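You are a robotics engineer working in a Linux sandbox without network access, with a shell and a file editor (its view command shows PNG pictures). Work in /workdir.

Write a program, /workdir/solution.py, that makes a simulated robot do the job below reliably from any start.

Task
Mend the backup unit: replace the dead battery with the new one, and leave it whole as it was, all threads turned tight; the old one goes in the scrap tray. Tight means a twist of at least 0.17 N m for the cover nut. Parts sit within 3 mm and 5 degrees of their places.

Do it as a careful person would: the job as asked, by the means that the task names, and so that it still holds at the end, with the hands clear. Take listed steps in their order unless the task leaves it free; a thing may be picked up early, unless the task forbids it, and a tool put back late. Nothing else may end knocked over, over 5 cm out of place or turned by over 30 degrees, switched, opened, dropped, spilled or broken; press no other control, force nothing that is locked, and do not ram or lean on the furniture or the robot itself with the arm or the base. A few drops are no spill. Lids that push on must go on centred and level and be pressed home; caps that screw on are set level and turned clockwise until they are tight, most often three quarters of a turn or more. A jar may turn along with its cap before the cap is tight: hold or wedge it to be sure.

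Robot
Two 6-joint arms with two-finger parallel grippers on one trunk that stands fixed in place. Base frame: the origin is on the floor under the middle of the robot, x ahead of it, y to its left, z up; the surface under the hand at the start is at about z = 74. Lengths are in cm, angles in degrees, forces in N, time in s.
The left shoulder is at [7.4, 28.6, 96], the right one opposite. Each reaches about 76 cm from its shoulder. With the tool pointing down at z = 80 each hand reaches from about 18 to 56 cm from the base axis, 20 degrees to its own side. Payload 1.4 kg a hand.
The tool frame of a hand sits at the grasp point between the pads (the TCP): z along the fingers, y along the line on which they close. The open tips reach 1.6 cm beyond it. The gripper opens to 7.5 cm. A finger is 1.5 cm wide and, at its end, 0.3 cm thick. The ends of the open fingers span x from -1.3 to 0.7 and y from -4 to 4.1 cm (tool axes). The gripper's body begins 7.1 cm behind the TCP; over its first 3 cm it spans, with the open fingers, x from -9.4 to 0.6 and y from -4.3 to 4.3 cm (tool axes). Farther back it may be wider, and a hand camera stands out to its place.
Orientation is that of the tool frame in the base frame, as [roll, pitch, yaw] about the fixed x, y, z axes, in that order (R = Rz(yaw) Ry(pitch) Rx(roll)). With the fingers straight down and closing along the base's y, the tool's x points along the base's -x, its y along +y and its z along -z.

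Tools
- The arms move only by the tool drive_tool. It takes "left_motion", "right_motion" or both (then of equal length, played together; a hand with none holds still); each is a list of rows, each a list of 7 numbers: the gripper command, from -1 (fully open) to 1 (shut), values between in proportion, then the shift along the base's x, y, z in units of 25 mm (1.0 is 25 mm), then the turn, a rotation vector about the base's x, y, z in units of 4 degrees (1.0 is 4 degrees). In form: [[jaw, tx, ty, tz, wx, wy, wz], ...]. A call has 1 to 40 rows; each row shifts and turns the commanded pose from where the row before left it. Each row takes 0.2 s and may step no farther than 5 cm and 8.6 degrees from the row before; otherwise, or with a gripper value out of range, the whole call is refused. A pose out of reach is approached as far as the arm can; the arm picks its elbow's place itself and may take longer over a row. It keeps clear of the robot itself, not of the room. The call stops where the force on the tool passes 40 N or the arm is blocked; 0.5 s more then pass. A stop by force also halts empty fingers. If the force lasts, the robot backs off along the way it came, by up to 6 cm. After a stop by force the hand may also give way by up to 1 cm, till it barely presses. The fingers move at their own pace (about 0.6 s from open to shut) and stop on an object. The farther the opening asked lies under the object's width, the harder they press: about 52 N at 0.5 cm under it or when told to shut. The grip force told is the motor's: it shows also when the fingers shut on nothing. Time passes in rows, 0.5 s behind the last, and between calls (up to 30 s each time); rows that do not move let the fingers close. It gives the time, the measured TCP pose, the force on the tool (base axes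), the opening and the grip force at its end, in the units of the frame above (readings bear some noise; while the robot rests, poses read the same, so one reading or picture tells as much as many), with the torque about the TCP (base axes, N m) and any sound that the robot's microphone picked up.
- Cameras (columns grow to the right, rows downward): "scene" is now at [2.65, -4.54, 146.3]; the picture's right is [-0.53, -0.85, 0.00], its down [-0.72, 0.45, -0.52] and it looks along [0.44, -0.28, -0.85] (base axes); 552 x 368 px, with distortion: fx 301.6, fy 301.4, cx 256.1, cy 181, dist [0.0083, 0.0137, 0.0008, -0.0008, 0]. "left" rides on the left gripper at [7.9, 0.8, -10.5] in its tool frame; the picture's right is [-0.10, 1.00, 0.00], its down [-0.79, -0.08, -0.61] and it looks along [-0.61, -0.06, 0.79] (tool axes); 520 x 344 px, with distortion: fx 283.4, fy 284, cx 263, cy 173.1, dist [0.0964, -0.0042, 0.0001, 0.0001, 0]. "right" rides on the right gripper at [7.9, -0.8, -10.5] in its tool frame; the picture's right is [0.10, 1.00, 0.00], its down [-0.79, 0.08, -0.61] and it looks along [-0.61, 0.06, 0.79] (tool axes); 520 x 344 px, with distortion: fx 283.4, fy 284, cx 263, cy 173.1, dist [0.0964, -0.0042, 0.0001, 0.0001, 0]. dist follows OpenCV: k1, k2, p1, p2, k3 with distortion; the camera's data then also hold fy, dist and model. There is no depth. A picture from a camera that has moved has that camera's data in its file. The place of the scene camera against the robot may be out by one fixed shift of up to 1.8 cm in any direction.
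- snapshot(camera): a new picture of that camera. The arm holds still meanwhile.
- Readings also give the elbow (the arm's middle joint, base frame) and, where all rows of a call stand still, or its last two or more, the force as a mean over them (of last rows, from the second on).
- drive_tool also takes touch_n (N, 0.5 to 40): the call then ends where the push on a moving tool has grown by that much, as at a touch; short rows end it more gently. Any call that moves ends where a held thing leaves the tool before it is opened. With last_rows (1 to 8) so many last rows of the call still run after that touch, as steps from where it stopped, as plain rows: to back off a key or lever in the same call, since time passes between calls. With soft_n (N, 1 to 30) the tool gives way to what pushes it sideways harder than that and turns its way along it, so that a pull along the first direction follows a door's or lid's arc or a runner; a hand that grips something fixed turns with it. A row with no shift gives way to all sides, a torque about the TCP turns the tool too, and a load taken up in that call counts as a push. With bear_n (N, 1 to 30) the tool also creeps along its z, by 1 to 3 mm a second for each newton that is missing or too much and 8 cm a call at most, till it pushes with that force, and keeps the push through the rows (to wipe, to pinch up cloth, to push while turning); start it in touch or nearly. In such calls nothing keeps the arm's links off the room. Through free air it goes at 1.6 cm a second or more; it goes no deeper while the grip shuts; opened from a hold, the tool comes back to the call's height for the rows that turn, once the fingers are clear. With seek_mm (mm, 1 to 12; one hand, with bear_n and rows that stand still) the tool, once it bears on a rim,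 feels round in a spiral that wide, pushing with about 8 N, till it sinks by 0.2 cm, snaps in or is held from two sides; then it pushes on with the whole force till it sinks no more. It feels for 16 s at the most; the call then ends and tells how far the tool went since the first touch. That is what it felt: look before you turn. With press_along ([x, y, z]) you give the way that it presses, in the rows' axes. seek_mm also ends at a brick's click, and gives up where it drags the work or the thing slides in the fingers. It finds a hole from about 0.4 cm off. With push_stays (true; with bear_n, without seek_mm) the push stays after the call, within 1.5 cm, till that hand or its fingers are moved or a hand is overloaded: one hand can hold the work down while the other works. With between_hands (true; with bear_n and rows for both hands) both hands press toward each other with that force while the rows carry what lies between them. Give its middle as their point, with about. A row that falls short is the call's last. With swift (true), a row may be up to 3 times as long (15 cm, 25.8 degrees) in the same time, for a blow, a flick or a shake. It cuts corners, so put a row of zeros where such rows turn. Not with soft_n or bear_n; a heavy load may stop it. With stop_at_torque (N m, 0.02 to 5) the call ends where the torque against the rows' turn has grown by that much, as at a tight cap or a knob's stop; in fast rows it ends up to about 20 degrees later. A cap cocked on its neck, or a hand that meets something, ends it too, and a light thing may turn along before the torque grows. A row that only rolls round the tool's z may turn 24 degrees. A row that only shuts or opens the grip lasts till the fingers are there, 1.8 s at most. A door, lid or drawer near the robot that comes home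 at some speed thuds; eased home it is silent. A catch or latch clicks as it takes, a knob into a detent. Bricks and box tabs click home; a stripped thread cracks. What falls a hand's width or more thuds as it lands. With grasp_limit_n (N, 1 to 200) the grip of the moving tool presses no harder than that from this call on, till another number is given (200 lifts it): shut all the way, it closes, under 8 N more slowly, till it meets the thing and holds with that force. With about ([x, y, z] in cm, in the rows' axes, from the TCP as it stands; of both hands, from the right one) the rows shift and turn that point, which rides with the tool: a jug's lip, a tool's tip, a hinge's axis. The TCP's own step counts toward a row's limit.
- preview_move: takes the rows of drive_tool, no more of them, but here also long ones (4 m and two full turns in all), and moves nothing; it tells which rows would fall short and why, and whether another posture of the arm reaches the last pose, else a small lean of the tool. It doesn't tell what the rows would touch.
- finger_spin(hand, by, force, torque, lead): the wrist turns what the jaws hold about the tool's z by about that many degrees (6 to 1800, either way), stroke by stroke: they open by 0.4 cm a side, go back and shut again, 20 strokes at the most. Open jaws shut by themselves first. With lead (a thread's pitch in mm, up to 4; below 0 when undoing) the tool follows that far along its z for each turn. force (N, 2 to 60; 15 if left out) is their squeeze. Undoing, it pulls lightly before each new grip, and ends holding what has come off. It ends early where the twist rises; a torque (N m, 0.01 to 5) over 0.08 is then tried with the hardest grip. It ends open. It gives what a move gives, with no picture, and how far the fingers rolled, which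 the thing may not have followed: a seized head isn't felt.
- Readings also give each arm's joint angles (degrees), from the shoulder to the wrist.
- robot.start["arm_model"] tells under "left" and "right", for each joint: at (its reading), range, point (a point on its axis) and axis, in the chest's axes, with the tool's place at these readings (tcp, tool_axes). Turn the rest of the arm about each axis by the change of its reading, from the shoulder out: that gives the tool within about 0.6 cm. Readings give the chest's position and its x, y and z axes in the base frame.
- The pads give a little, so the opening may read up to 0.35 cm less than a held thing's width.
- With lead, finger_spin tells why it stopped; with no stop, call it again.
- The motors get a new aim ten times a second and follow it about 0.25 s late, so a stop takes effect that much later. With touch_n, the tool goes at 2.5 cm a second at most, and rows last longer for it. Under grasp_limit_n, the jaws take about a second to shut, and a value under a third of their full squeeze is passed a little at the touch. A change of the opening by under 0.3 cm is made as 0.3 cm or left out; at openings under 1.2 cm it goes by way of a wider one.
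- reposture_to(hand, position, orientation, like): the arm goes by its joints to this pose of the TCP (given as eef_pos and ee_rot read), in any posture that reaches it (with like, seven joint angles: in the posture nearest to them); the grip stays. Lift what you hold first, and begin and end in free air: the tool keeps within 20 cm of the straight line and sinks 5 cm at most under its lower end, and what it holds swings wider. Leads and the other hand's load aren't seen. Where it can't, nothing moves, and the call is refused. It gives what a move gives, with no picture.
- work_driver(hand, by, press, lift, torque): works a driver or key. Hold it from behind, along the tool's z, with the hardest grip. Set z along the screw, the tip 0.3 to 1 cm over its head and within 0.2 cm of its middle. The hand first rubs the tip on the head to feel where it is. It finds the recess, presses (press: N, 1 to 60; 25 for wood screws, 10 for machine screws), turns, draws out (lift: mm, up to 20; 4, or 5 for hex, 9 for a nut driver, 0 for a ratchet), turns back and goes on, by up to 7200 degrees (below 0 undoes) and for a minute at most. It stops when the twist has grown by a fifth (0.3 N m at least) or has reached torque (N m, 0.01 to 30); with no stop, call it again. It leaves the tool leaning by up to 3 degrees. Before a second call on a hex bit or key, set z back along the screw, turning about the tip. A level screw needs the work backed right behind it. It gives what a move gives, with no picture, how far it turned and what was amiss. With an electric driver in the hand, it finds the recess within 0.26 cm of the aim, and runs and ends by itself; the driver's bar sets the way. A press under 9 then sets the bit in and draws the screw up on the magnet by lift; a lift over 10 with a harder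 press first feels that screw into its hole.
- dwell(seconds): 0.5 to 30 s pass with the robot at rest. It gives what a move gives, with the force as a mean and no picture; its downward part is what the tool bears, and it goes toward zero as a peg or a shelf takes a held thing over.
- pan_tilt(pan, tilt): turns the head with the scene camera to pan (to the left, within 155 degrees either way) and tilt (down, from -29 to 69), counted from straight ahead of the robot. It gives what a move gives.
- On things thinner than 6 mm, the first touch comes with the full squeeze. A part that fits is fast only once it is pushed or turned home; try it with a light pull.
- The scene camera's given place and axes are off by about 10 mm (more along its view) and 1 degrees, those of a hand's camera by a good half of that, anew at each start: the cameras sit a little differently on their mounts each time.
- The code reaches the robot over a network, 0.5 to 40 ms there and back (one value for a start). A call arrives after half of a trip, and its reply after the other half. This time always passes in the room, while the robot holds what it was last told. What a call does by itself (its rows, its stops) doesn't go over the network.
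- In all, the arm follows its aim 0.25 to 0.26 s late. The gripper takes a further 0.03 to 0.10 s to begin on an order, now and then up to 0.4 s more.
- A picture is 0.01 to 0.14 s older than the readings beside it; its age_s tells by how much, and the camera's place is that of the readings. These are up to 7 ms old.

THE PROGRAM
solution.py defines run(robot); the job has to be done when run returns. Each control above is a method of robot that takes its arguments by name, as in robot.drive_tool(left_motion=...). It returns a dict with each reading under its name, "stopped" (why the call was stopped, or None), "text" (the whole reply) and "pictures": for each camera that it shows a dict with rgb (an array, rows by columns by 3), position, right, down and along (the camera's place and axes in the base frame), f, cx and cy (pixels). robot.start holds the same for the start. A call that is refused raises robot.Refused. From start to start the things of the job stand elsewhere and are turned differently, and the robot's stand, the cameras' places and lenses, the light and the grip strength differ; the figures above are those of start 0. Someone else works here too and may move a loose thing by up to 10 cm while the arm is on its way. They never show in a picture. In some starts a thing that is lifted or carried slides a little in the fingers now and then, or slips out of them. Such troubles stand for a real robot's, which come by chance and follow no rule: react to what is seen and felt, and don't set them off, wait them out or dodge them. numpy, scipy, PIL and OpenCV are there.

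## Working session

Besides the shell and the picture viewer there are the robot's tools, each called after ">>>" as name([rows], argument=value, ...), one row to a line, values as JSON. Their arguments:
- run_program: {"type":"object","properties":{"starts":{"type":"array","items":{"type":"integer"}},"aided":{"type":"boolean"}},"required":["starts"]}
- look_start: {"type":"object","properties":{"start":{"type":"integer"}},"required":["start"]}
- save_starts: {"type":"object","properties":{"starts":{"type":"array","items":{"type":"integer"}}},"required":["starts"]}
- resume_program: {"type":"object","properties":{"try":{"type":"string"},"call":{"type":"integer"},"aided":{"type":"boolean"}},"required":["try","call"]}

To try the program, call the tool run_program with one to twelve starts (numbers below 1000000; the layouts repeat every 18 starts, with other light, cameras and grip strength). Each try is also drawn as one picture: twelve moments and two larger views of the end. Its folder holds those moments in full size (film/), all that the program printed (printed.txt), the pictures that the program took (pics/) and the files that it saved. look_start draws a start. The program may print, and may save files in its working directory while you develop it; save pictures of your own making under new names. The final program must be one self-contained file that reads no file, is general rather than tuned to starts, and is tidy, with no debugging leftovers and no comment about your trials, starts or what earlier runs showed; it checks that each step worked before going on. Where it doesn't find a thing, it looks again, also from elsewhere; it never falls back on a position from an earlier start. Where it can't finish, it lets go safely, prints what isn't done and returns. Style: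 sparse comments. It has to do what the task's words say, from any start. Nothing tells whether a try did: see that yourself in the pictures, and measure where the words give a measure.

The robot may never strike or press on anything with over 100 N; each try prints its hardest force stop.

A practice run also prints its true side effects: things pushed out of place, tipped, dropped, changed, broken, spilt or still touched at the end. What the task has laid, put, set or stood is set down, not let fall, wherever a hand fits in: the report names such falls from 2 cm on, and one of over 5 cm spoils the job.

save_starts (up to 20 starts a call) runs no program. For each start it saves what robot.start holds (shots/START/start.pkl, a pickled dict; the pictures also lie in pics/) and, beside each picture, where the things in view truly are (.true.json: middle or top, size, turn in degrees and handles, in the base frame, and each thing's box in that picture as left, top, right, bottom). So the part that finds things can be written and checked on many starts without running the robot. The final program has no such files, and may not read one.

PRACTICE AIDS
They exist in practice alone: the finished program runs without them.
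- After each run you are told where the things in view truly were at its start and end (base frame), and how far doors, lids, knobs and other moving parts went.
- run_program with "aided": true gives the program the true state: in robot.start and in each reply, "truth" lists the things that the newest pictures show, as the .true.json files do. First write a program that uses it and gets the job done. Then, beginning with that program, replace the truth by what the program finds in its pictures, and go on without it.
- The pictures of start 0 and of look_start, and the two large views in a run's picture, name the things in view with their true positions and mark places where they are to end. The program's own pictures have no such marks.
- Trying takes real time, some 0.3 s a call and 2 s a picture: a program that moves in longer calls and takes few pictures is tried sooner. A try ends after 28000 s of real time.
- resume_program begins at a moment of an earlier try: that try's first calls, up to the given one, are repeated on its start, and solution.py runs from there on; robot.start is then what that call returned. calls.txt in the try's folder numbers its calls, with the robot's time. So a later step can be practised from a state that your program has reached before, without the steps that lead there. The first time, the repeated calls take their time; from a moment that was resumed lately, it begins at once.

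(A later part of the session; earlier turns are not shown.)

```bash
cd /workdir && cat src/h_bench.py src/e_ground.py
```

```text
# ---------------------------------------------------------------- moving about the bench and looking

HOME = np.array([-55.0, -5, 92, 75, 90, 0])


def sits(offset):
    """Whether a part that is so far off its seat counts as sitting in it."""
    return norm(offset[:2]) < 0.4 and offset[2] < 0.25 and norm(offset[3:5]) < 3.5 and abs(offset[5]) < 10


class Bench:
    """What is known of the things, and how the arms move among them and look at them."""

    def __init__(self, robot):
        self.link = Link(robot)
        self.arms = [Arm(self.link, name) for name in ('left', 'right')]
        self.case, self.tray = Thing('backup unit', CASE), Thing('scrap tray', TRAY)
        self.nuts = [make_nut(f'{side} nut', stud) for side, stud in zip(('left', 'right'), STUDS)]
        self.cover, self.bar, self.bridge = make_cover(), make_bar(), make_bridge()
        self.dead, self.new = make_battery('dead battery', DEAD), make_battery('new battery', NEW)
        for part in (*self.nuts, self.cover, self.bar, self.bridge, self.dead):
            part.inside = True
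        self.things = [self.case, self.tray, *self.nuts, self.cover, self.bar, self.bridge, self.dead, self.new]
        self.bare, self.clutter = heights([]) > 0, heights([])
        self.head_error = np.zeros(3)

    def lying(self, *without):
        without += tuple(arm.load for arm in self.arms)
        return [thing for thing in self.things if thing.T is not None and thing not in without]

    def placed(self, *without):
        return [(thing.shape, thing.T) for thing in self.lying(*without)]

    def terrain(self, *without, claims=()):
        return Terrain(self.bare, self.clutter, self.placed(*without), claims)

    def obstacles(self):
        return grown(np.maximum(heights(self.placed()), self.clutter), 2)

    def note(self, thing, T):
        """Takes a measured pose as the thing's, set level on what carries it."""
        if thing.shape is NUT and not thing.inside:
            T = pose(rz(bearing(T[:3, 3])), T[:3, 3])
        if thing is self.bar and T[:2, 0] @ thing.T[:2, 0] < 0:  # it looks the same both ways
            T = T @ pose(rz(180))
        if thing.astray:
            off_seat, off_table = untwist(inv(self.case.T @ thing.seat) @ T), T @ inv(thing.rest)
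            thing.inside = norm(off_seat[:2]) < 0.5 and (thing.shape is NUT or sits(off_seat))
            thing.astray = not thing.inside and (off_table[2, 3] > TABLE + 0.9 or off_table[2, 2] < 0.99)
            T = self.case.T @ thing.seat if thing.inside else T
        if thing is self.case or thing.inside:
            U = T @ inv(thing.seat)
            self.case.T = standing(*apply(U, [0, 0, 6])[:2], yaw_of(U))
            for part in self.things:
                if part.inside:
                    part.T = self.case.T @ part.seat
        elif thing.astray:
            thing.T = T
        else:
            thing.T = raised(levelled(T @ inv(thing.rest)), 0.4 * (thing is self.dead)) @ thing.rest

    def shape_of(self, thing):
        """The thing's shape; for the unit, with what can be seen of the parts in it."""
        if thing is not self.case:
            return thing.shape
        shape = SHELL if self.cover.inside else CASE
        for part in self.nuts if self.cover.inside else self.things:
            if part.inside:
                shape = shape.plus(part.shape, part.seat[:3, 3])
        return shape

    def travel(self, arm, q):
        """Goes up as far as needed, across and down to the joint angles q."""
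        layer, points, u = self.obstacles(), arm.points(), np.linspace(0, 1, 30)[:, None]
        for _ in range(3):
            out, back = rising(arm.side, arm.q), rising(arm.side, q)
            for i, j in sorted(itertools.product(range(len(out)), repeat=2), key=lambda k: k[0] + k[1] + 0.1 * max(k)):
                if clearance(layer, arm.fk(out[i] + u * (back[j] - out[i])), points).min() > 2.5:
                    break
            else:
                raise Trouble(f'the {arm.name} arm has no free way')
            arrived = arm.follow(paced(arm.side, [*out[:i + 1], *back[j::-1]]))
            log('travel', arm.name, i, j, q.round(), 'miss', arm.q - q)  #DEV
            self.check_load(arm)
            if arrived:
                return
        raise Trouble(f'the {arm.name} arm is held up')

    def check_load(self, arm):
        """Raises if the load has left the fingers."""
        thing = arm.load
        if thing and arm.width < 0.5:
            thing.T, thing.astray = levelled(arm.T @ inv(arm.hold.T)), True
            log('DROPPED', thing.name, gap(self.case.T @ thing.seat, arm.T @ inv(arm.hold.T)))  #DEV
            arm.load, arm.weight = None, 0.0
            arm.relax()
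            arm.grip(7.5)
            raise Elsewhere(thing)

    def withdraw(self, *arms):
        for arm in arms:
            if np.abs(arm.q - HOME).max() > 8:
                self.travel(arm, HOME)

    def swing(self, arm, T):
        if arm.room(T) < 1:
            raise Trouble(f'the {arm.name} arm does not reach')
        self.withdraw(*(other for other in self.arms if other is not arm))
        self.travel(arm, arm.ik(T))

    def viewpoints(self, arm, point, distance, count, most_lean=50):
        """Tool poses, as unlike as may be, from which the hand's camera shows the point."""
        yaw, lean, d = combos(np.arange(-180, 180, 15), np.arange(-20, most_lean + 1, 10), distance + np.arange(0, 30, 3))
        R = down(yaw, lean)
        T = pose(R, point - d[:, None] * (R @ [-0.25, 0, 0.97]))
        q = arm.ik(T) - arm.offset
        good = (slack(q) > 10) & (q[:, 0] < 50) & (q[:, 0] > -110) & (norm(T[:, :2, 3] - shoulder(arm.side)[:2]) > 18)
        good[good] = clearance(self.obstacles(), T[good], arm.points()) > 4
        if not good.any():
            return []
        good &= d <= d[good].min() + 7
        T, q = T[good], q[good] * [1, 1, 1, 1, 1, 0.6]
        chosen = [np.argmin(d[good] + np.abs(lean[good] - 10) / 5 + np.abs(q[:, 4:] - [90, 0]).sum(1) / 8)]
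        while len(chosen) < min(count, len(q)):
            chosen.append(norm(q[:, None] - q[chosen]).min(1).argmax())
        return list(T[chosen])

    def nearest(self, point):
        """The arms, the free ones and the nearer first."""
        return sorted(self.arms, key=lambda arm: (arm.load is not None, norm(point[:2] - shoulder(arm.side)[:2])))

    def glance(self, pan=None):
        """A picture of the scene camera, with the arms in it marked."""
        if pan is not None:
            self.link.call('pan_tilt', pan=float(pan), tilt=55.0)
        view = View(self.link.call('snapshot', camera='scene')['pictures']['scene'])
        view.camera[:3, 3] -= self.head_error
        view.hide(solid for arm in self.arms for solid in arm.links())
        keep_view(view, 'scene', self.link.readings)  #DEV
        return view

    def loads(self):
        return [(arm.load.shape, arm.T @ inv(arm.hold.T)) for arm in self.arms if arm.load]

    def see(self, thing, view):
        """Measures a thing near its known pose. Gives the pose as the arm that looks must take it."""
        if thing.inside:
            return self.see(self.case, view) @ thing.seat
        shape, others = self.shape_of(thing), self.loads()
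        others += [(t.shape, t.T) for t in self.lying(thing) if not (t.inside and thing is self.case)]
        frame = pose(p=apply(thing.T, shape.blocks().mean((0, 1))))
        level = [((0.4, 0.4, 0.2, 0.6, 0.6, 1.5), 0.6), ((1.5, 1.5, 0.45, 1, 1, 5), 0.42)]
        for spread, fit in [((1, 1, 1, 6, 6, 6), 0.42)] if thing.astray else level:
            match = view.track(shape, thing.T, spread, others, frame)
            likeness = view.likeness(shape, match.T, others)
            log('see', thing.name, spread[0], 'fit', match.fit, match.count, 'like', likeness, gap(thing.T, match.T), 'err', error(thing.name, match.T, thing.shape))  #DEV
            keep_track(view, self, 'see', thing, thing.T, spread, others, frame, match)  #DEV
            if match.fit > fit and match.count > 25 and likeness > 0.4:
                self.note(thing, match.T)
                return match.T
        raise Elsewhere(thing)

    def confirm(self, thing, near):
        """Raises unless the head's picture or, if that shows too little, the near one bears out the thing's pose."""
        others = self.placed(thing) + self.loads()
        for view in (self.glance(bearing(thing.T[:3, 3])), near):
            match = view.track(thing.shape, thing.T, (0.6, 0.6, 0.3, 0.6, 0.6, 1.5), others)
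            log('confirm', match.fit, match.count, view.likeness(thing.shape, match.T, others), gap(thing.T, match.T))  #DEV
            if match.count > 60:
                break
        if norm(gap(thing.T, match.T)[:2]) > 1.8 or view.likeness(thing.shape, match.T, others) < 0.45:
            raise Elsewhere(thing)

    def spot(self, thing, view, centre, radius):
        """Searches a picture for a thing that lies on the table."""
        avoid = [t.T[:3, 3] for t in self.lying(thing, self.tray) if not t.inside]
        under = [(TRAY, self.tray.T)] if thing is self.dead else []
        T, score = view.search(self.shape_of(thing), centre, radius, thing.rest, avoid, under, (0.5, 1, 1))
        log('spot', thing.name, score, T is not None and (T[:3, 3], yaw_of(T).round()), 'err', T is not None and error(thing.name, T, thing.shape))  #DEV
        if score > 0.5:
            self.note(thing, T)
        return score > 0.5

    def spot_fallen(self, thing, views):
        """Searches pictures for a thing that may lie anyhow; takes the pose that they all bear out best."""
        def support(T):
            matches = [view.track(thing.shape, T, (0.4, 0.4, 0.4, 3, 3, 3), others) for view in views]
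            return np.mean([m.fit * view.likeness(thing.shape, m.T, others, True) for view, m in zip(views, matches)])

        others, over_seat = self.placed(thing), raised(self.case.T @ thing.seat, 1)
        avoid = [nut.T[:3, 3] for nut in self.nuts if nut is not thing and thing.shape is NUT]
        rests = [thing.rest, *(pose(p=height * UP) for height in (2, 4.3, 6.6, 8.9))]
        poses = [view.track(thing.shape, over_seat, (1, 1, 1, 8, 8, 8), others, raised(over_seat, 2)).T for view in views]
        poses += [view.search(thing.shape, thing.T[:3, 3], 18, rest, avoid, others, (1, 8, 8))[0]
                  for view in views for rest in rests]
        score, T = max(((support(T), T) for T in poses if T is not None), key=lambda f: f[0], default=(0, None))
        log('fallen', thing.name, score, T is not None and (T[:3, 3], rotvec(T[:3, :3]), untwist(inv(self.case.T @ thing.seat) @ T), error(thing.name, T, thing.shape)))  #DEV
        if score > 0.12:
            self.note(thing, T)
        return score > 0.12

    def inspect(self, thing):
        """Goes to measure a thing from near by."""
        for arm in self.nearest(thing.T[:3, 3]):
            for T in self.viewpoints(arm, thing.T[:3, 3] + 3 * UP, 12, 1):
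                self.swing(arm, T)
                return self.see(thing, arm.look())
        raise Trouble(f'no hand can look at the {thing.name}')

    def views(self, centre, count):
        """Goes to look at a place from the hands, steeply first."""
        steep = [(arm, T) for arm in self.nearest(centre) for T in self.viewpoints(arm, np.r_[centre[:2], TABLE], 22, 3, 20)]
        any_way = [(arm, T) for arm in self.nearest(centre) for T in self.viewpoints(arm, np.r_[centre[:2], TABLE], 22, 3)]
        for arm, T in (steep + any_way)[:count]:
            self.swing(arm, T)
            yield arm.look()

    def find(self, thing, centres, radius):
        """Searches round the centres, from the head and then from the hands."""
        if thing.astray and self.spot_fallen(thing, list(self.views(centres[0], 3))):
            return
        if thing.shape is not NUT:
            self.withdraw(*self.arms)
            if self.spot(thing, self.glance(bearing(centres[0])), centres[0], radius):
                return
        for count, centre in itertools.product((1, 7), centres):
            if any(self.spot(thing, view, centre, radius) for view in self.views(centre, count)):
                return
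        raise Trouble(f'the {thing.name} is not found')

    def recover(self, trouble):
        if isinstance(trouble, Elsewhere):
            self.find(trouble.thing, [trouble.thing.T[:3, 3]], 15)

    def persist(self, action, *arguments):
        """Does something, trying again after a setback and looking for what has been moved."""
        for tries_left in range(5, -1, -1):
            try:
                return action(*arguments)
            except Trouble as trouble:
                log('TROUBLE', trouble)  #DEV
                if not tries_left:
                    raise
                self.recover(trouble)

    def calibrate(self, arm, first):
        """Finds the errors of the arm's joint readings from pictures of the closed unit."""
        middle, pivot, seen = pose(p=COVER_TOP * UP), pose(p=shoulder(arm.side)), []
        known = np.r_[self.case.T[:2, 3], yaw_of(self.case.T)]
        spread = [0.7, 0.7, 0.7, 4, 3, 3, 3, 3, 3, 0.6, 0.6, 0.3, *[10 if first else 0.02] * 3]

        def base(x):
            return pivot @ twist(x[6:12]) @ inv(pivot)

        def misfit(x):
            """x holds the errors of the joints, of the shoulder's pose and of the unit's place."""
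            q, units = map(np.array, zip(*seen))
            hands = base(x) @ fk(arm.side, q + x[:6])
            misses = [untwist(T) for T in inv(standing(*known + x[12:]) @ middle) @ hands @ units @ middle]
            misses = (misses / np.repeat([0.12, 0.3], 3)).ravel()
            # The errors turn the hand by degrees, but shift the fingertips little.
            tips = (hands - fk(arm.side, q))[:, :3, 3].mean(0)
            return np.r_[misses / (1 + misses ** 2 / 4) ** 0.25, tips / 0.3, x / spread]

        for T in self.viewpoints(arm, apply(self.case.T, COVER_TOP * UP), 7, 9):
            self.swing(arm, T)
            view = arm.look()
            doubt = (0.6, 0.6, 0.3, 1, 1, 1.5) if seen else (1.5, 1.5, 0.4, 3, 3, 3)
            match = view.track(CLOSED, self.case.T, doubt, frame=pose(p=arm.T[:3, 3]))
            log('calibration view', match.fit, gap(self.case.T, match.T))  #DEV
            keep_track(view, self, 'cal', self.case, self.case.T, doubt, [], pose(p=arm.T[:3, 3]), match)  #DEV
            if match.fit > 0.7:
                seen.append((arm.raw + arm.play, inv(arm.T) @ view.track(CLOSED, match.T, (0.3, 0.3, 0.3, 2, 2, 2)).T))
                x = least_squares(misfit, np.zeros(15)).x
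                arm.offset, arm.base = x[:6], base(x)
                if first:
                    self.note(self.case, standing(*known + x[12:]))
                log('offset', x, 'rms', np.sqrt((misfit(x)[:-18].reshape(-1, 6) ** 2).mean(0)), 'err', error('backup unit', standing(*known + x[12:]), CASE))  #DEV
            if len(seen) == (7 if first else 5):
                break
        if first and len(seen) < 3:
            raise Elsewhere(self.case)

    def survey(self):
        pan = self.link.readings['head pan, tilt'][0]
        before = self.glance(pan)
        for arm in self.arms:
            arm.find_mount()
            arm.restart()
            self.travel(arm, HOME)
            arm.find_mount()
            arm.grip(7.5)
        view = self.glance().filled(before)
        ahead = rz(pan) @ [55, 0, 0]
        if not self.spot(self.case, view, ahead, 40):
            self.find(self.case, [rz(pan + turn) @ [50, 0, 0] for turn in (25, 0, -25, 50, -50)], 25)
        seen_from_head = self.case.T
        missing = [t for t in (self.new, self.tray) if not self.spot(t, view, (ahead + self.case.T[:3, 3]) / 2, 55)]
        self.bare, self.clutter = bare_ground(view, self.placed())
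        for thing in missing:
            self.find(thing, self.hiding_places(view), 20)
        for arm in self.nearest(self.case.T[:3, 3]):
            self.persist(self.calibrate, arm, not any(a.offset.any() for a in self.arms))
        self.head_error = seen_from_head[:3, 3] - self.case.T[:3, 3]
        log('head error', self.head_error)  #DEV
        view.camera[:3, 3] -= self.head_error
        for thing in (self.tray, self.new):
            if thing not in missing:
                thing.T = pose(p=-self.head_error) @ thing.T
            self.persist(self.inspect, thing)
        self.bare, self.clutter = bare_ground(view, self.placed())

    def hiding_places(self, view):
        """Points near the known things round which the head has seen no bare table, nearest first."""
        points = np.transpose(combos(np.arange(0, 76, 15.0), np.arange(-75, 76, 15.0), [TABLE]))
        known = np.array([thing.T[:3, 3] for thing in self.lying()])
        far = norm(points[:, None] - known).min(1) + 30 * view.shows(view.project(apply(inv(view.camera), points)))
        return points[np.argsort(far + 30 * self.bare[cells(points)])[:8]]


# ---------------------------------------------------------------- the ground and what stands on it

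CELL = 0.5
XS, YS = np.arange(0, 115, CELL), np.arange(-85, 85, CELL)
SURFACE_TINTS = [((-0.21, -0.14), 0.08), ((0.04, -0.07), 0.06), ((0.21, -0.39), 0.085)]  # log red, blue over green


def cells(P):
    return (np.round((P[..., 0] - XS[0]) / CELL).astype(int).clip(0, len(XS) - 1),
            np.round((P[..., 1] - YS[0]) / CELL).astype(int).clip(0, len(YS) - 1))


def paint(layer, points, value):
    cv2.fillConvexPoly(layer, cv2.convexHull(np.transpose(cells(points)[::-1]).astype('i4')), float(value))


def grown(layer, radius):
    size = 2 * round(radius / CELL) + 1
    return cv2.dilate(layer, cv2.getStructuringElement(cv2.MORPH_ELLIPSE, (size, size)))


def depth_in(mask):
    return cv2.distanceTransform(mask.astype('u1'), cv2.DIST_L2, 5) * CELL


def heights(placed):
    layer = np.zeros((len(XS), len(YS)), 'f4')
    for corners in sorted((b for shape, T in placed for b in apply(T, shape.blocks())), key=lambda b: b[:, 2].max()):
        paint(layer, corners, corners[:, 2].max() - TABLE)
    return layer


def closed(mask, radius):
    return depth_in(depth_in(~mask) <= radius) > radius


def bare_ground(view, placed):
    """Where the picture shows bare table top, and how high the unknown things behind it may be."""
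    def covered(points):
        eye, layer = view.camera[:3, 3], np.zeros(shown.shape, 'u1')
        for P in points:
            paint(layer, np.vstack([P[P[:, 2] < TABLE + 12], eye + (P - eye) * (eye[2] - TABLE) / (eye[2] - P[:, 2:])]), 1)
        return grown(layer, 1.5) > 0

    colour, shown = view.flat(XS, YS, TABLE)
    colour = cv2.GaussianBlur(colour, (0, 0), 0.8)
    known = covered([apply(T, shape.blocks().reshape(-1, 3)) for shape, T in placed])
    plain = (norm(np.dstack(np.gradient(colour, axis=(0, 1)))) < 0.08) & shown & ~known
    tint = cv2.GaussianBlur(colour[..., ::2] - colour[..., 1:2], (0, 0), 1.5)

    def surfaces(cast):
        mat, bench, wood = (plain & (norm(tint - cast - t) < spread) for t, spread in SURFACE_TINTS)
        return mat, bench & (colour[..., 1] > np.percentile(colour[shown, 1], 95) - 0.5), wood

    steps = np.arange(-0.1, 0.11, 0.025)
    mat, bench, wood = max(map(surfaces, np.transpose(combos(steps, steps))),
                           key=lambda s: 2 * s[0].sum() + s[1].sum() + s[2].sum())
    # Paper looks like the bench: keep only wide stretches, and keep off the rim of what lies behind them.
    bench, wood = (~closed(~(closed(m, 1.1) | known), 3.4) for m in (bench, wood))
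    bare = closed(mat | bench | wood | known, 2.1)
    labels = cv2.connectedComponents(bare.astype('u1'))[1]
    bare &= np.isin(labels, labels[known])
    if (bare & ~known).sum() * CELL ** 2 < 500:
        raise Trouble('the bench is not seen')
    grid = np.stack(np.meshgrid(XS, YS, indexing='ij'), -1)
    behind = np.any([bare[cells(grid * k)] for k in np.arange(0.3, 0.95, 0.02)], 0)
    clutter = behind & shown & ~bare
    clutter |= bench & ~known & (depth_in(depth_in(clutter) < 3) < 6.5)
    return bare & ~clutter, np.minimum(1.4 * depth_in(clutter), 27)


def hand_points():
    """Points on the outside of the gripper's body, the camera and the wrist, in tool axes."""
    body = np.transpose(combos(np.linspace(-9.4, 0.6, 6), np.linspace(-4.3, 4.3, 5), (-7.1, -10)))
    camera = [(x, y, z) for x, z in ((6.3, -10), (7.9, -10), (9.7, -11.2), (10.3, -12.6)) for y in (-2.2, 0, 2.2)]
    bracket = np.transpose(combos((2, 4), (-1.5, 1.5), (-12,)))
    angle, z = combos(np.radians(range(0, 360, 45)), (-14, -18, -22, -26))
    return np.vstack([body, camera, bracket, np.c_[4.5 * np.cos(angle) - 4.4, 4.5 * np.sin(angle), z]])


def finger_points(width, per_edge=3):
    return np.vstack([np.linspace(a, b, per_edge, False) for side in (-1, 1) for v in [finger(side, width)]
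                      for a, b in zip(v[:6], v[1:7])])


def hand_with_fingers(width):
    return np.vstack([HAND, finger_points(width)])


def clearance(layer, T, points):
    """Least height of the points, carried by each pose T, over the layer."""
    P = apply(T.astype('f4'), points)
    return (P[..., 2] - TABLE - layer[cells(P)]).min(-1)


HAND = hand_points()
```

```bash
cd /workdir && cat src/i_job.py
```

```text
# ---------------------------------------------------------------- handling the parts

TIGHT = 0.36  # N m as read, well over what the job asks plus the joints' friction
SEARCH = [(0, 0)] * 3 + [r * rz(137.5 * k)[:2, 0] for k, r in enumerate(0.1 * np.sqrt(np.arange(1, 14)))]
SLIPS = [((0.25, 0.06, 0.25, 0.7, 2.5, 1), 1.15), ((0.9, 0.08, 0.9, 1, 3, 1.5), 1), ((0.5, 0.08, 0.5, 1, 10, 1.5), 1)]


class Job(Bench):
    def holder(self, thing):
        return next((arm for arm in self.arms if arm.load is thing), None)

    def gauge(self, arm, view):
        """Measures how the load lies in the hand: as before, shifted, or tilted between the pads."""
        self.check_load(arm)
        thing, supposed, others, found = arm.load, arm.T @ inv(arm.hold.T), self.placed(), []
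        for spread, favour in SLIPS:
            match = view.track(thing.shape, supposed, spread, others, arm.T)
            change = untwist(inv(arm.T) @ match.T @ arm.hold.T) / [0.9, 1, 0.9, 9, 10, 9]
            likeness = max(view.likeness(thing.shape, match.T, others), 0.05)
            found.append((favour * match.fit * match.count * likeness * np.exp(-0.03 * change @ change), match))
            keep_track(view, self, 'gauge', thing, supposed, spread, self.placed(), arm.T, match)  #DEV
        match = max(found, key=lambda f: f[0])[1]
        log('gauge', thing.name, 'fit', match.fit, match.count, 'in tool', untwist(inv(arm.T) @ match.T @ arm.hold.T), 'width', arm.width, np.array([f[0] for f in found]))  #DEV
        if match.fit > 0.35:
            arm.hold.T = inv(match.T) @ arm.T

    def reach(self, thing, arm, grip):
        """Brings the open fingers round the thing; gives its measured pose."""
        arm.grip(grip.opening)
        self.swing(arm, raised(thing.T @ grip.T, HOVER))
        seen = self.see(thing, arm.look())
        if thing.shape is NUT and not thing.inside:
            seen = pose(arm.T[:3, :3] @ grip.T[:3, :3].T, seen[:3, 3])
        T = seen @ grip.T
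        if min(arm.room(T), arm.room(raised(T, HOVER))) < 1:
            thing.shun(grip)
            raise Trouble(f'the {thing.name} is out of reach')
        if norm(gap(arm.T, T)[:2]) > 0.25:
            arm.line(raised(T, HOVER - 0.7))
        arm.settle(T, 0.15)
        log('reach', thing.name, gap(arm.T, T))  #DEV
        if norm(gap(arm.T, T)[:3]) > 0.6:
            arm.line(raised(T, HOVER))
            thing.shun(grip)
            raise Trouble(f'the fingers are held off the {thing.name}')
        return seen

    def close(self, thing, arm, grip, force=200):
        arm.grip(0, grasp_limit_n=force)
        if not (3.9 if grip.askew else grip.width - 0.4) < arm.width < grip.width + (0.9 if grip.askew else 0.4):
            log('bad width', arm.width)  #DEV
            arm.grip(grip.opening)
            arm.line(raised(arm.T, HOVER))
            thing.shun(grip)
            raise Trouble(f'the {thing.name} was missed')

    def take(self, thing, arm, grip):
        seen = self.reach(thing, arm, grip)
        self.close(thing, arm, grip)
        self.lift(thing, arm, grip, seen)

    def lift(self, thing, arm, grip, seen):
        height = thing.lift if thing.inside or thing.astray else HOVER
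        arm.load, arm.hold, arm.weight = thing, copy.copy(grip), thing.weight
        thing.inside = thing.astray = False
        above = raised(seen @ grip.T, height)
        arm.line(above, step=0.8, free=False)
        log('lift', thing.name, gap(arm.T, above), arm.reading('contact_force'))  #DEV
        self.gauge(arm, arm.look())

    def let_go(self, arm, height):
        thing, grip = arm.load, arm.hold
        thing.T, thing.claims = arm.T @ inv(grip.T), []
        arm.load, arm.weight = None, 0.0
        arm.relax()
        arm.grip(grip.opening)
        arm.line(raised(arm.T, height), step=1)

    def put(self, arm, target, on=None):
        """Sets the load down at the target, on the table or on a thing."""
        thing = arm.load
        self.swing(arm, raised(target @ arm.hold.T, HOVER))
        view = arm.look()
        self.gauge(arm, view)
        if on:
            self.confirm(on, view)
        T = target @ arm.hold.T
        if min(arm.room(T), arm.room(raised(T, HOVER))) < 0.5:
            raise Trouble(f'the place for the {thing.name} is out of reach')
        arm.line(raised(T, 0.7), step=1)
        for depth in np.arange(0.2, 3, 0.6):
            arm.line(raised(T, -depth), step=0.3, push=2 + thing.weight / 2)
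            log('put', thing.name, depth, gap(T, arm.T), arm.reading('contact_force'))  #DEV
            if arm.T[2, 3] > T[2, 3] - depth:
                break
        self.check_load(arm)
        if arm.T[2, 3] > T[2, 3] + 1.5:
            arm.line(raised(T, HOVER + 1))
            self.bare[cells(apply(target, thing.points))] = False
            raise Elsewhere(on) if on else Trouble(f'something lies under the {thing.name}')
        self.let_go(arm, HOVER)
        self.note(thing, thing.T)
        try:
            self.see(thing, arm.look())
        except Elsewhere:
            self.inspect(thing)

    def insert(self, arm, turn=0.0):
        """Brings the load into its guides in the unit; gives the pose of its seat."""
        thing, spin = arm.load, pose(rz(turn))
        self.swing(arm, raised(self.case.T @ thing.seat @ spin @ arm.hold.T, thing.lift))
        seat = self.case.T @ thing.seat @ spin
        point = inv(arm.hold.T)[:3, 3]

        def over(height, shift=(0, 0)):
            return pose(p=[*shift, height]) @ seat @ arm.hold.T

        def offset():
            return gap(seat, arm.T @ inv(arm.hold.T))

        def measure():
            view = arm.look()
            self.gauge(arm, view)
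            return seat if thing is self.cover else self.see(self.case, view) @ thing.seat @ spin

        def entered():
            return offset()[2] < thing.entry - 0.35 and norm(offset()[:2]) < 0.6

        drift, seat = np.zeros(2), measure()
        for k, shift in enumerate(SEARCH):
            if min(arm.room(over(0)), arm.room(over(thing.entry + 1))) < 0.5:
                raise Trouble(f'the seat of the {thing.name} is out of reach')
            arm.line(over(thing.entry + 0.9, shift), step=1)
            if k % 3 == 0:
                seat = measure()
            for _ in range(4):
                arm.nudge(over(thing.entry + 0.5, shift), point)
                log('nudged', offset())  #DEV
                if norm(offset()[:2] - shift) < 0.05:
                    break
            log('above', thing.name, k, shift, offset())  #DEV
            arm.line(over(thing.entry - 0.5, shift - drift), step=0.3, push=1)
            log('landed', offset(), arm.reading('contact_force'))  #DEV
            if not entered():
                drift = np.clip(drift + 0.7 * (offset()[:2] - shift), -0.3, 0.3)
                ring = [r * rz(60 * i)[:2, 0] for i, r in enumerate([*np.linspace(0.05, 0.25, 12), 0.15, 0])]
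                arm.follow(arm.ik(np.array([over(thing.entry - 0.4, shift + s) for s in ring])), push=1)
                log('rubbed', offset(), arm.reading('contact_force'))  #DEV
            self.check_load(arm)
            if entered():
                return pose(p=[*offset()[:2], 0]) @ seat
            if offset()[2] > thing.entry + 0.9:
                break
            if offset()[2] < thing.entry - 0.2:
                arm.line(over(thing.entry + 0.5, offset()[:2]), step=1, free=False)
        arm.line(over(thing.lift, offset()[:2]), step=1, free=False)
        raise Trouble(f'the {thing.name} does not go in')

    def fit(self, arm):
        thing = arm.load
        T = self.insert(arm) @ arm.hold.T
        arm.line(raised(T, 0.2), step=0.4, push=1)
        for push in (3, 6, 11) if thing is self.bridge else (3, 6):
            arm.line(T, push=push + thing.weight / 2)
            log('press', thing.name, push, gap(T, arm.T), arm.reading('contact_force'))  #DEV
        self.check_load(arm)
        if arm.T[2, 3] > T[2, 3] + 0.35:
            arm.line(raised(T, thing.lift), step=1, free=False)
            raise Trouble(f'the {thing.name} does not go home')
        self.let_go(arm, HOVER)
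        thing.inside = True
        self.note(self.case, self.case.T)
        if not self.seated(thing, arm):
            thing.inside, thing.astray = False, True
            raise Elsewhere(thing)

    def seated(self, thing, arm):
        """Whether the part, just let go, is seen to sit in its place."""
        for T in [None, *self.viewpoints(arm, thing.T[:3, 3], 10, 2)]:
            if T is not None:
                self.swing(arm, T)
            view, seat = arm.look(), self.case.T @ thing.seat
            with contextlib.suppress(Elsewhere):
                seat = self.see(self.case, view) @ thing.seat
            match = view.track(thing.shape, seat, (0.3, 0.3, 0.3, 2, 2, 2), self.placed(thing))
            log('seat', thing.name, match.fit, untwist(inv(seat) @ match.T))  #DEV
            keep_track(view, self, 'seat', thing, seat, (0.3, 0.3, 0.3, 2, 2, 2), self.placed(thing), seat, match)  #DEV
            if match.fit > 0.4 and sits(untwist(inv(seat) @ match.T)):
                return True
        return False

    def plan(self, thing, goal, without=()):
        """A route to the goal: the unit, the tray or, with None, a spot on the table."""
        arm = self.holder(thing)
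        claims = [claim for other in self.things if other is not thing for claim in other.claims]
        for kept_free in (claims, []):
            terrain = self.terrain(thing, *without, claims=kept_free)
            if goal is self.case:
                goals, costs = (self.case.T @ thing.seat)[None], np.zeros(1)
            elif goal is self.tray:
                goals, costs = tray_spots(self.tray.T)
            else:
                goals, costs = terrain.spots(thing)
                costs = costs + norm(goals[:, :2, 3] - self.case.T[:2, 3]) / 30
            seated = goal is self.case and Terrain(self.bare, self.clutter, [(CASE, self.case.T)] + [
                (t.shape, t.T) for t in self.lying(thing, self.case) if not t.inside or thing is not self.new])
            route = plan_route(self.arms, terrain, thing, goals, costs, seated, goal is not None, arm and (arm, arm.hold))
            log('route', thing.name, show_route(route))  #DEV
            if route or not claims:
                break
        return route

    def carry(self, thing, leg, goal):
        arm, fitting = leg.arm, leg.final and goal is self.case
        blind = fitting and thing is self.cover  # the cover in the hand hides the unit
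        if not arm.load:
            if blind:
                self.swing(arm, raised(leg.target @ leg.grip.T, HOVER))
                self.see(self.case, arm.look())
            self.take(thing, arm, leg.grip)
        if not fitting:
            return self.put(arm, leg.target, goal if leg.final else None)
        try:
            self.fit(arm)
        except Trouble as trouble:
            if not arm.load:
                raise
            log('TROUBLE in fit', trouble)  #DEV
            self.recover(trouble)
            thing.shun(leg.grip)
            self.move(thing)
            raise Trouble(f'the {thing.name} is not fitted') from trouble

    def arrived(self, thing, goal):
        if self.holder(thing) or thing.inside or thing.astray:
            return False
        return not goal or (goal is self.tray and tray_margin(inv(goal.T) @ thing.T) > -0.8)

    def move(self, thing, goal=None):
        for _ in range(8):
            if self.arrived(thing, goal):
                return
            route = self.plan(thing, goal)
            if route:
                self.carry(thing, route[0], goal)
                if route[0].final and goal is self.case:
                    return
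            elif thing is self.new and not self.holder(thing) and not thing.inside:
                self.draw_nearer()
            else:
                break
        raise Trouble(f'there is no way to move the {thing.name}')

    def draw_nearer(self):
        """Slides the new battery nearer by one end, or pushes it round till that can be done."""
        battery, terrain = self.new, self.terrain(self.new)
        ways = list(itertools.product(self.arms, PINCHES))
        costs = [terrain.effort(arm, battery.T[None] @ grip.T, grip.opening, HOVER)[0] + grip.cost for arm, grip in ways]
        if min(costs) < np.inf:
            arm, grip = ways[np.argmin(costs)]
            log('pinch', arm.name, grip.askew, grip.lean, min(costs), arm.ik(battery.T @ grip.T).round())  #DEV
            self.reach(battery, arm, grip)
            self.close(battery, arm, grip, 30)
            tip = pose(p=apply(arm.T, [0, 0, 1]))
            righted = grip.askew * np.clip((grip.width - arm.width) / (grip.width - 4.2), 0, 1)
            battery.T = levelled(tip @ pose(rz(righted)) @ inv(tip) @ battery.T)
            slide = plan_slide(self.arms, arm, terrain, battery)
            log('slide', arm.width, righted, slide and gap(arm.T, slide[0]))  #DEV
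            if slide:
                arm.line(raised(slide[0], 0.2), step=0.8, free=False)
                battery.T = levelled(arm.T @ inv(slide[0]) @ slide[1])
            arm.relax()
            arm.grip(7.5)
        else:
            arm, start, end, after = plan_push(self.arms, terrain, battery)
            log('push', arm.name, start[:3, 3], end[:3, 3], arm.ik(start).round(), 'expect', after[:2, 3], yaw_of(after))  #DEV
            planned_for = battery.T
            arm.grip(0)
            self.swing(arm, raised(start, HOVER + 1))
            self.see(battery, arm.look())
            if norm(untwist(inv(planned_for) @ battery.T) / [1, 1, 1, 5, 5, 5]) > 1.2:
                return
            start, end, after = (battery.T @ inv(planned_for) @ T for T in (start, end, after))
            arm.settle(start, 0.4)
            arm.line(end, step=0.4, free=False, shove=1.5 * unit(gap(start, end)[:3]))
            log('pushed', gap(end, arm.T), arm.reading('contact_force'))  #DEV
            battery.T = after
            arm.line(start, step=1)
        arm.line(raised(arm.T, HOVER + 1), step=1)
        arm.grip(7.5)
        self.persist(self.inspect, battery)

    def prepare(self):
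        """Brings the new battery within one carry of the unit, and keeps room for the big moves."""
        removed = (*self.nuts, self.cover, self.bar, self.bridge)
        for _ in range(10):
            route = self.plan(self.new, self.case)
            if self.holder(self.new) and len(route) < 2:
                self.move(self.new)
            elif len(route) > 1:
                self.carry(self.new, route[0], self.case)
            elif route := route or self.plan(self.new, self.case, removed):
                break
            else:
                self.draw_nearer()
        else:
            raise Trouble('the new battery is out of reach')
        self.new.claims = [leg.claim(self.new) for leg in route]
        for thing, goal, without in ((self.dead, self.tray, removed), (self.cover, None, self.nuts)):
            thing.claims = [leg.claim(thing) for leg in self.plan(thing, goal, without)]

    def unscrew(self, nut):
        if nut.inside:
            stroke = plan_stroke(itertools.product(self.arms, nut.grips), self.terrain(nut), nut, nut.T)
            arm, grip, span = stroke.arm, stroke.grip, stroke.high - stroke.low
            log('stroke', arm.name, grip.lean, stroke.low, stroke.high, stroke.best)  #DEV
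            stroke.axis = self.reach(nut, arm, grip.turned(stroke.low))
            for turned in range(span, 12 * 360, span):
                self.close(nut, arm, grip, 40)
                start, end = arm.T[2, 3], stroke.at(stroke.high)
                stroke.turn(stroke.high, 12, push=-2.5)
                log('undo', turned, gap(end, arm.T), arm.reading('contact_force'), arm.reading('torque'), arm.width)  #DEV
                if arm.T[2, 3] > start + 0.3 or turned > 5.5 * 360:
                    arm.line(raised(end, 1), step=0.4, push=-1.5)
                    log('pull', gap(end, arm.T), arm.reading('contact_force'))  #DEV
                    if arm.T[2, 3] > end[2, 3] + 0.8:
                        break
                stroke.let_go()
                stroke.axis = raised(stroke.axis, PITCH * span / 360 * (turned < 6.5 * 360))
                stroke.turn(stroke.low, 20)
                log('back', gap(stroke.at(stroke.low), arm.T))  #DEV
            else:
                arm.line(raised(arm.T, HOVER))
                raise Trouble(f'the {nut.name} does not come off')
            self.lift(nut, arm, grip, stroke.axis @ pose(rz(stroke.high)))
        self.move(nut)

    def start_nut(self, nut):
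        """Brings the nut onto its stud, or the fingers round it if it is there; gives the stroke to turn it."""
        terrain, arm, yaws = self.terrain(nut), self.holder(nut), np.arange(0, 360, 15)
        ways = [(arm, arm.hold)] if arm else list(itertools.product(self.arms, nut.grips))
        if not arm and not nut.inside:
            places = nut.T @ pose(rz(yaws))
            efforts = {(a, g): terrain.effort(a, places @ g.T, g.opening, HOVER) for a, g in ways}
            ways = [way for way in ways if efforts[way].min() < np.inf]
        stroke = plan_stroke(ways, terrain, nut, self.case.T @ nut.seat)
        arm, grip = stroke.arm, stroke.grip
        log('stroke', arm.name, grip.lean, stroke.low, stroke.high, stroke.best)  #DEV
        if nut.inside:
            stroke.axis = self.reach(nut, arm, grip.turned(stroke.best))
            return stroke
        if not arm.load:
            nut.T = places[efforts[arm, grip].argmin()]
            self.take(nut, arm, grip)
        stroke.axis, stroke.grip = raised(self.insert(arm, stroke.best) @ pose(rz(-stroke.best)), 0.5), arm.hold
        arm.load, arm.weight, nut.inside = None, 0.0, True
        self.note(self.case, self.case.T)
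        return stroke

    def screw(self, nut):
        if nut.astray:
            self.move(nut)
        stroke = self.start_nut(nut)
        arm, turned, force, firm, tight = stroke.arm, 0, 30, False, False
        while not tight and turned < 9 * 360:
            self.close(nut, arm, stroke.grip, force)
            start = stroke.yaw()
            if firm:
                stroke.turn(start - 10, 2, push=2.5)
                tight, firm, force = abs(arm.reading('torque')[2]) > TIGHT, False, min(force + 4, 50)
            else:
                firm = not stroke.turn(stroke.low, 12, push=2.5, stop_at_torque=0.3) or abs(arm.reading('torque')[2]) > TIGHT
            log('do', turned, firm, tight, gap(stroke.at(stroke.yaw()), arm.T), arm.reading('contact_force'), arm.reading('torque'), arm.width)  #DEV
            gain = max(start - stroke.yaw(), 20)
            turned += gain
            stroke.let_go()
            if not tight:
                stroke.axis = raised(stroke.axis, -PITCH * gain / 360 * (turned < 6.5 * 360))
                stroke.turn(stroke.best if firm else stroke.high, 20)
        arm.line(raised(arm.T, HOVER), step=1)
        if not self.seated(nut, arm):
            nut.inside, nut.astray = False, True
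            self.recover(Elsewhere(nut))
            self.unscrew(nut)
            raise Trouble(f'the {nut.name} does not run down')
        if not tight:
            raise Trouble(f'the {nut.name} does not get tight')

    def stand_down(self):
        """Sets down whatever is held and takes the hands away."""
        for arm in self.arms:
            with contextlib.suppress(Trouble):
                if arm.load:
                    self.move(arm.load)
            with contextlib.suppress(Trouble):
                if arm.load:
                    arm.line(raised(arm.T, TABLE - (arm.T @ inv(arm.hold.T))[2, 3]), step=1, free=False, touch_n=10)
                    self.let_go(arm, HOVER)
                self.withdraw(arm)

    def steps(self):
        return [('find the things', self.survey),
                ('bring the new battery within reach', self.prepare),
                *((f'take off the {nut.name}', self.unscrew, nut) for nut in self.nuts),
                *((f'take off the {part.name}', self.move, part) for part in (self.cover, self.bar, self.bridge)),
                ('put the dead battery in the scrap tray', self.move, self.dead, self.tray),
                *((f'fit the {part.name}', self.move, part, self.case)
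                  for part in (self.new, self.bridge, self.bar, self.cover)),
                *((f'tighten the {nut.name}', self.screw, nut) for nut in self.nuts),
                ('clear the hands', self.withdraw, *self.arms)]


def run(robot):
    job = Job(robot)
    steps = job.steps()
    first = restore(job, globals())  #DEV
    for i, (_, *step) in enumerate(steps):
        if i < first: continue  #DEV
        checkpoint(job, i, _)  #DEV
        try:
            job.persist(*step)
        except Trouble as trouble:
            job.stand_down()
            print(f'Stopped: {trouble}. Not done: ' + '; '.join(name for name, *_ in steps[i:]) + '.')
            return
    print('The battery is replaced and the unit is closed.')
```

>>> resume_program(try="029_start32", call=46, aided=true)

```text
start 32: the program ran to its end; ended at 122 s after 30 calls; force stops 0; side effects: none; picture: runs/033_start32/film.png
truly, at the start (base frame, cm): backup unit case middle [55.3, 17.8, 78.9], turned -112.0 degrees; new battery middle [73.0, -1.5, 76.8], turned -92.0 degrees; backup unit cover middle [55.3, 17.8, 81.5], turned -112.0 degrees; cover nut middle [55.1, 25.6, 83.6], turned -112.0 degrees; cover nut middle [49.7, 12.3, 83.6], turned -112.0 degrees; scrap tray top [63.1, -17.1, 74.4], turned -88.0 degrees
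truly, at the end (base frame, cm): backup unit case middle [55.3, 17.8, 78.9], turned -112.0 degrees; new battery middle [70.8, -2.3, 76.8], turned -111.0 degrees; backup unit cover middle [55.3, 17.8, 81.5], turned -112.0 degrees; cover nut middle [55.1, 25.6, 83.6], turned -112.0 degrees; cover nut middle [49.7, 12.3, 83.6], turned -112.0 degrees; scrap tray middle [63.1, -17.1, 75.7], turned -88.0 degrees; folded orange t-shirt middle [65.7, -42.7, 76.9], turned -89.0 degrees; folded orange t-shirt middle [67.5, -43.4, 74.9], turned -91.0 degrees; backup unit leaflet middle [100.5, 17.3, 87.3], turned -90.0 degrees
```

```bash
cd /workdir && grep -v "^ *$" runs/033_start32/log.txt | cut -c1-260 | tail -40; ls runs/033_start32
```

```text
46 79 restored /workdir/runs/029_start32/ck_01.pkl
46 79 drag right -0.50 (np.float64(3.6), np.int64(-1), np.int64(10), np.int64(55), np.int64(-90)) [ 29.  75.  53.  -2. 107. -78.] [73.29 -1.13 74.  ] -91.45
48 84 travel right 0 2 [ 29.  70.  54.   3. 107. -78.] miss [-0.02  0.35  0.21 -0.21 -0.08  0.17]
49 84 snap 0 right
49 84 see new battery 0.40 fit 0.83 372 like 0.79 [ 0.09  0.04 -0.01 -0.03  0.16  0.05] err [ 0.38  0.41 -0.01  0.6 ]
51 87 press [-0.24 -0.07 -0.08 -0.42  0.64 -0.23] [-13.   -6.2   8.3]
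52 87 snap 1 right
53 90 dragged [ 0.15 -0.21 -0.03  0.29 -0.43 -0.22] [11.9  5.3 -2.2]
54 90 snap 2 right
55 93 dragged [-0.29 -0.64 -1.27 -0.45  1.24 -0.51] [ 7.1  2.9 -1.5]
56 93 snap 3 right
60 100 travel right 0 0 [21. 66. 41. 33. 84. -6.] miss [ 0.02 -0.06  0.52 -0.58  0.32 -0.22]
61 100 snap 4 right
61 100 see new battery 0.40 fit 0.85 422 like 0.80 [-0.16 -0.05  0.01  0.26  1.05 -2.02] err [0.46 0.45 0.01 0.57]
61 100 result [73.22 -1.14 74.  ] -93.43 [-0.07 -0.01  0.    0.    0.   -1.97]
61 100 drag right -0.46 (np.float64(3.6), np.int64(-1), np.int64(10), np.int64(55), np.int64(-90)) [ 30.  76.  52.  -0. 109. -76.] [73.22 -1.14 74.  ] -93.43
63 105 travel right 0 2 [ 30.  71.  53.   4. 109. -76.] miss [-0.12 -0.08  0.6  -0.99 -0.14 -0.16]
64 105 snap 5 right
64 105 see new battery 0.40 fit 0.83 350 like 0.81 [-0.08 -0.16  0.04 -0.02  0.05 -0.68] err [ 0.34  0.3   0.04 -0.1 ]
66 108 press [-0.25 -0.12 -0.2  -0.28  0.77 -0.67] [-7.8 -5.   9.5]
67 108 snap 6 right
68 112 dragged [ 0.19 -0.38 -0.26  0.26  0.32 -0.27] [6.5 3.  3.3]
69 112 snap 7 right
70 115 dragged [ 0.28 -0.42 -0.25  0.28  0.26 -0.12] [7.4 2.8 2.3]
71 115 snap 8 right
75 122 travel right 0 0 [21. 65. 43. 32. 84. -6.] miss [-0.05  0.43 -0.63  0.15  0.   -0.  ]
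76 122 snap 9 right
76 122 see new battery 0.40 fit 0.30 420 like 0.44 [-0.14  0.15 -0.45  0.13  0.03 -1.31] err [ 2.19  1.14 -0.45 15.58]
76 122 see new battery 1.50 fit 0.88 415 like 0.81 [ -1.78  -0.54   0.03   0.35   0.32 -16.46] err [0.57 0.44 0.03 0.43]
76 122 result [71.36 -1.84 74.  ] -110.57 [ -1.86  -0.7    0.     0.     0.   -17.14]
76 122 route new battery NONE
76 122 NONE
calls.txt
film
film.png
log.txt
marks000.pkl
marks004.pkl
marks005.pkl
marks009.pkl
moves3.pkl
pics
printed.txt
snap000.pkl
snap001.pkl
snap002.pkl
snap003.pkl
snap004.pkl
snap005.pkl
snap006.pkl
snap007.pkl
snap008.pkl
snap009.pkl
solution.py
tracks.pkl
```

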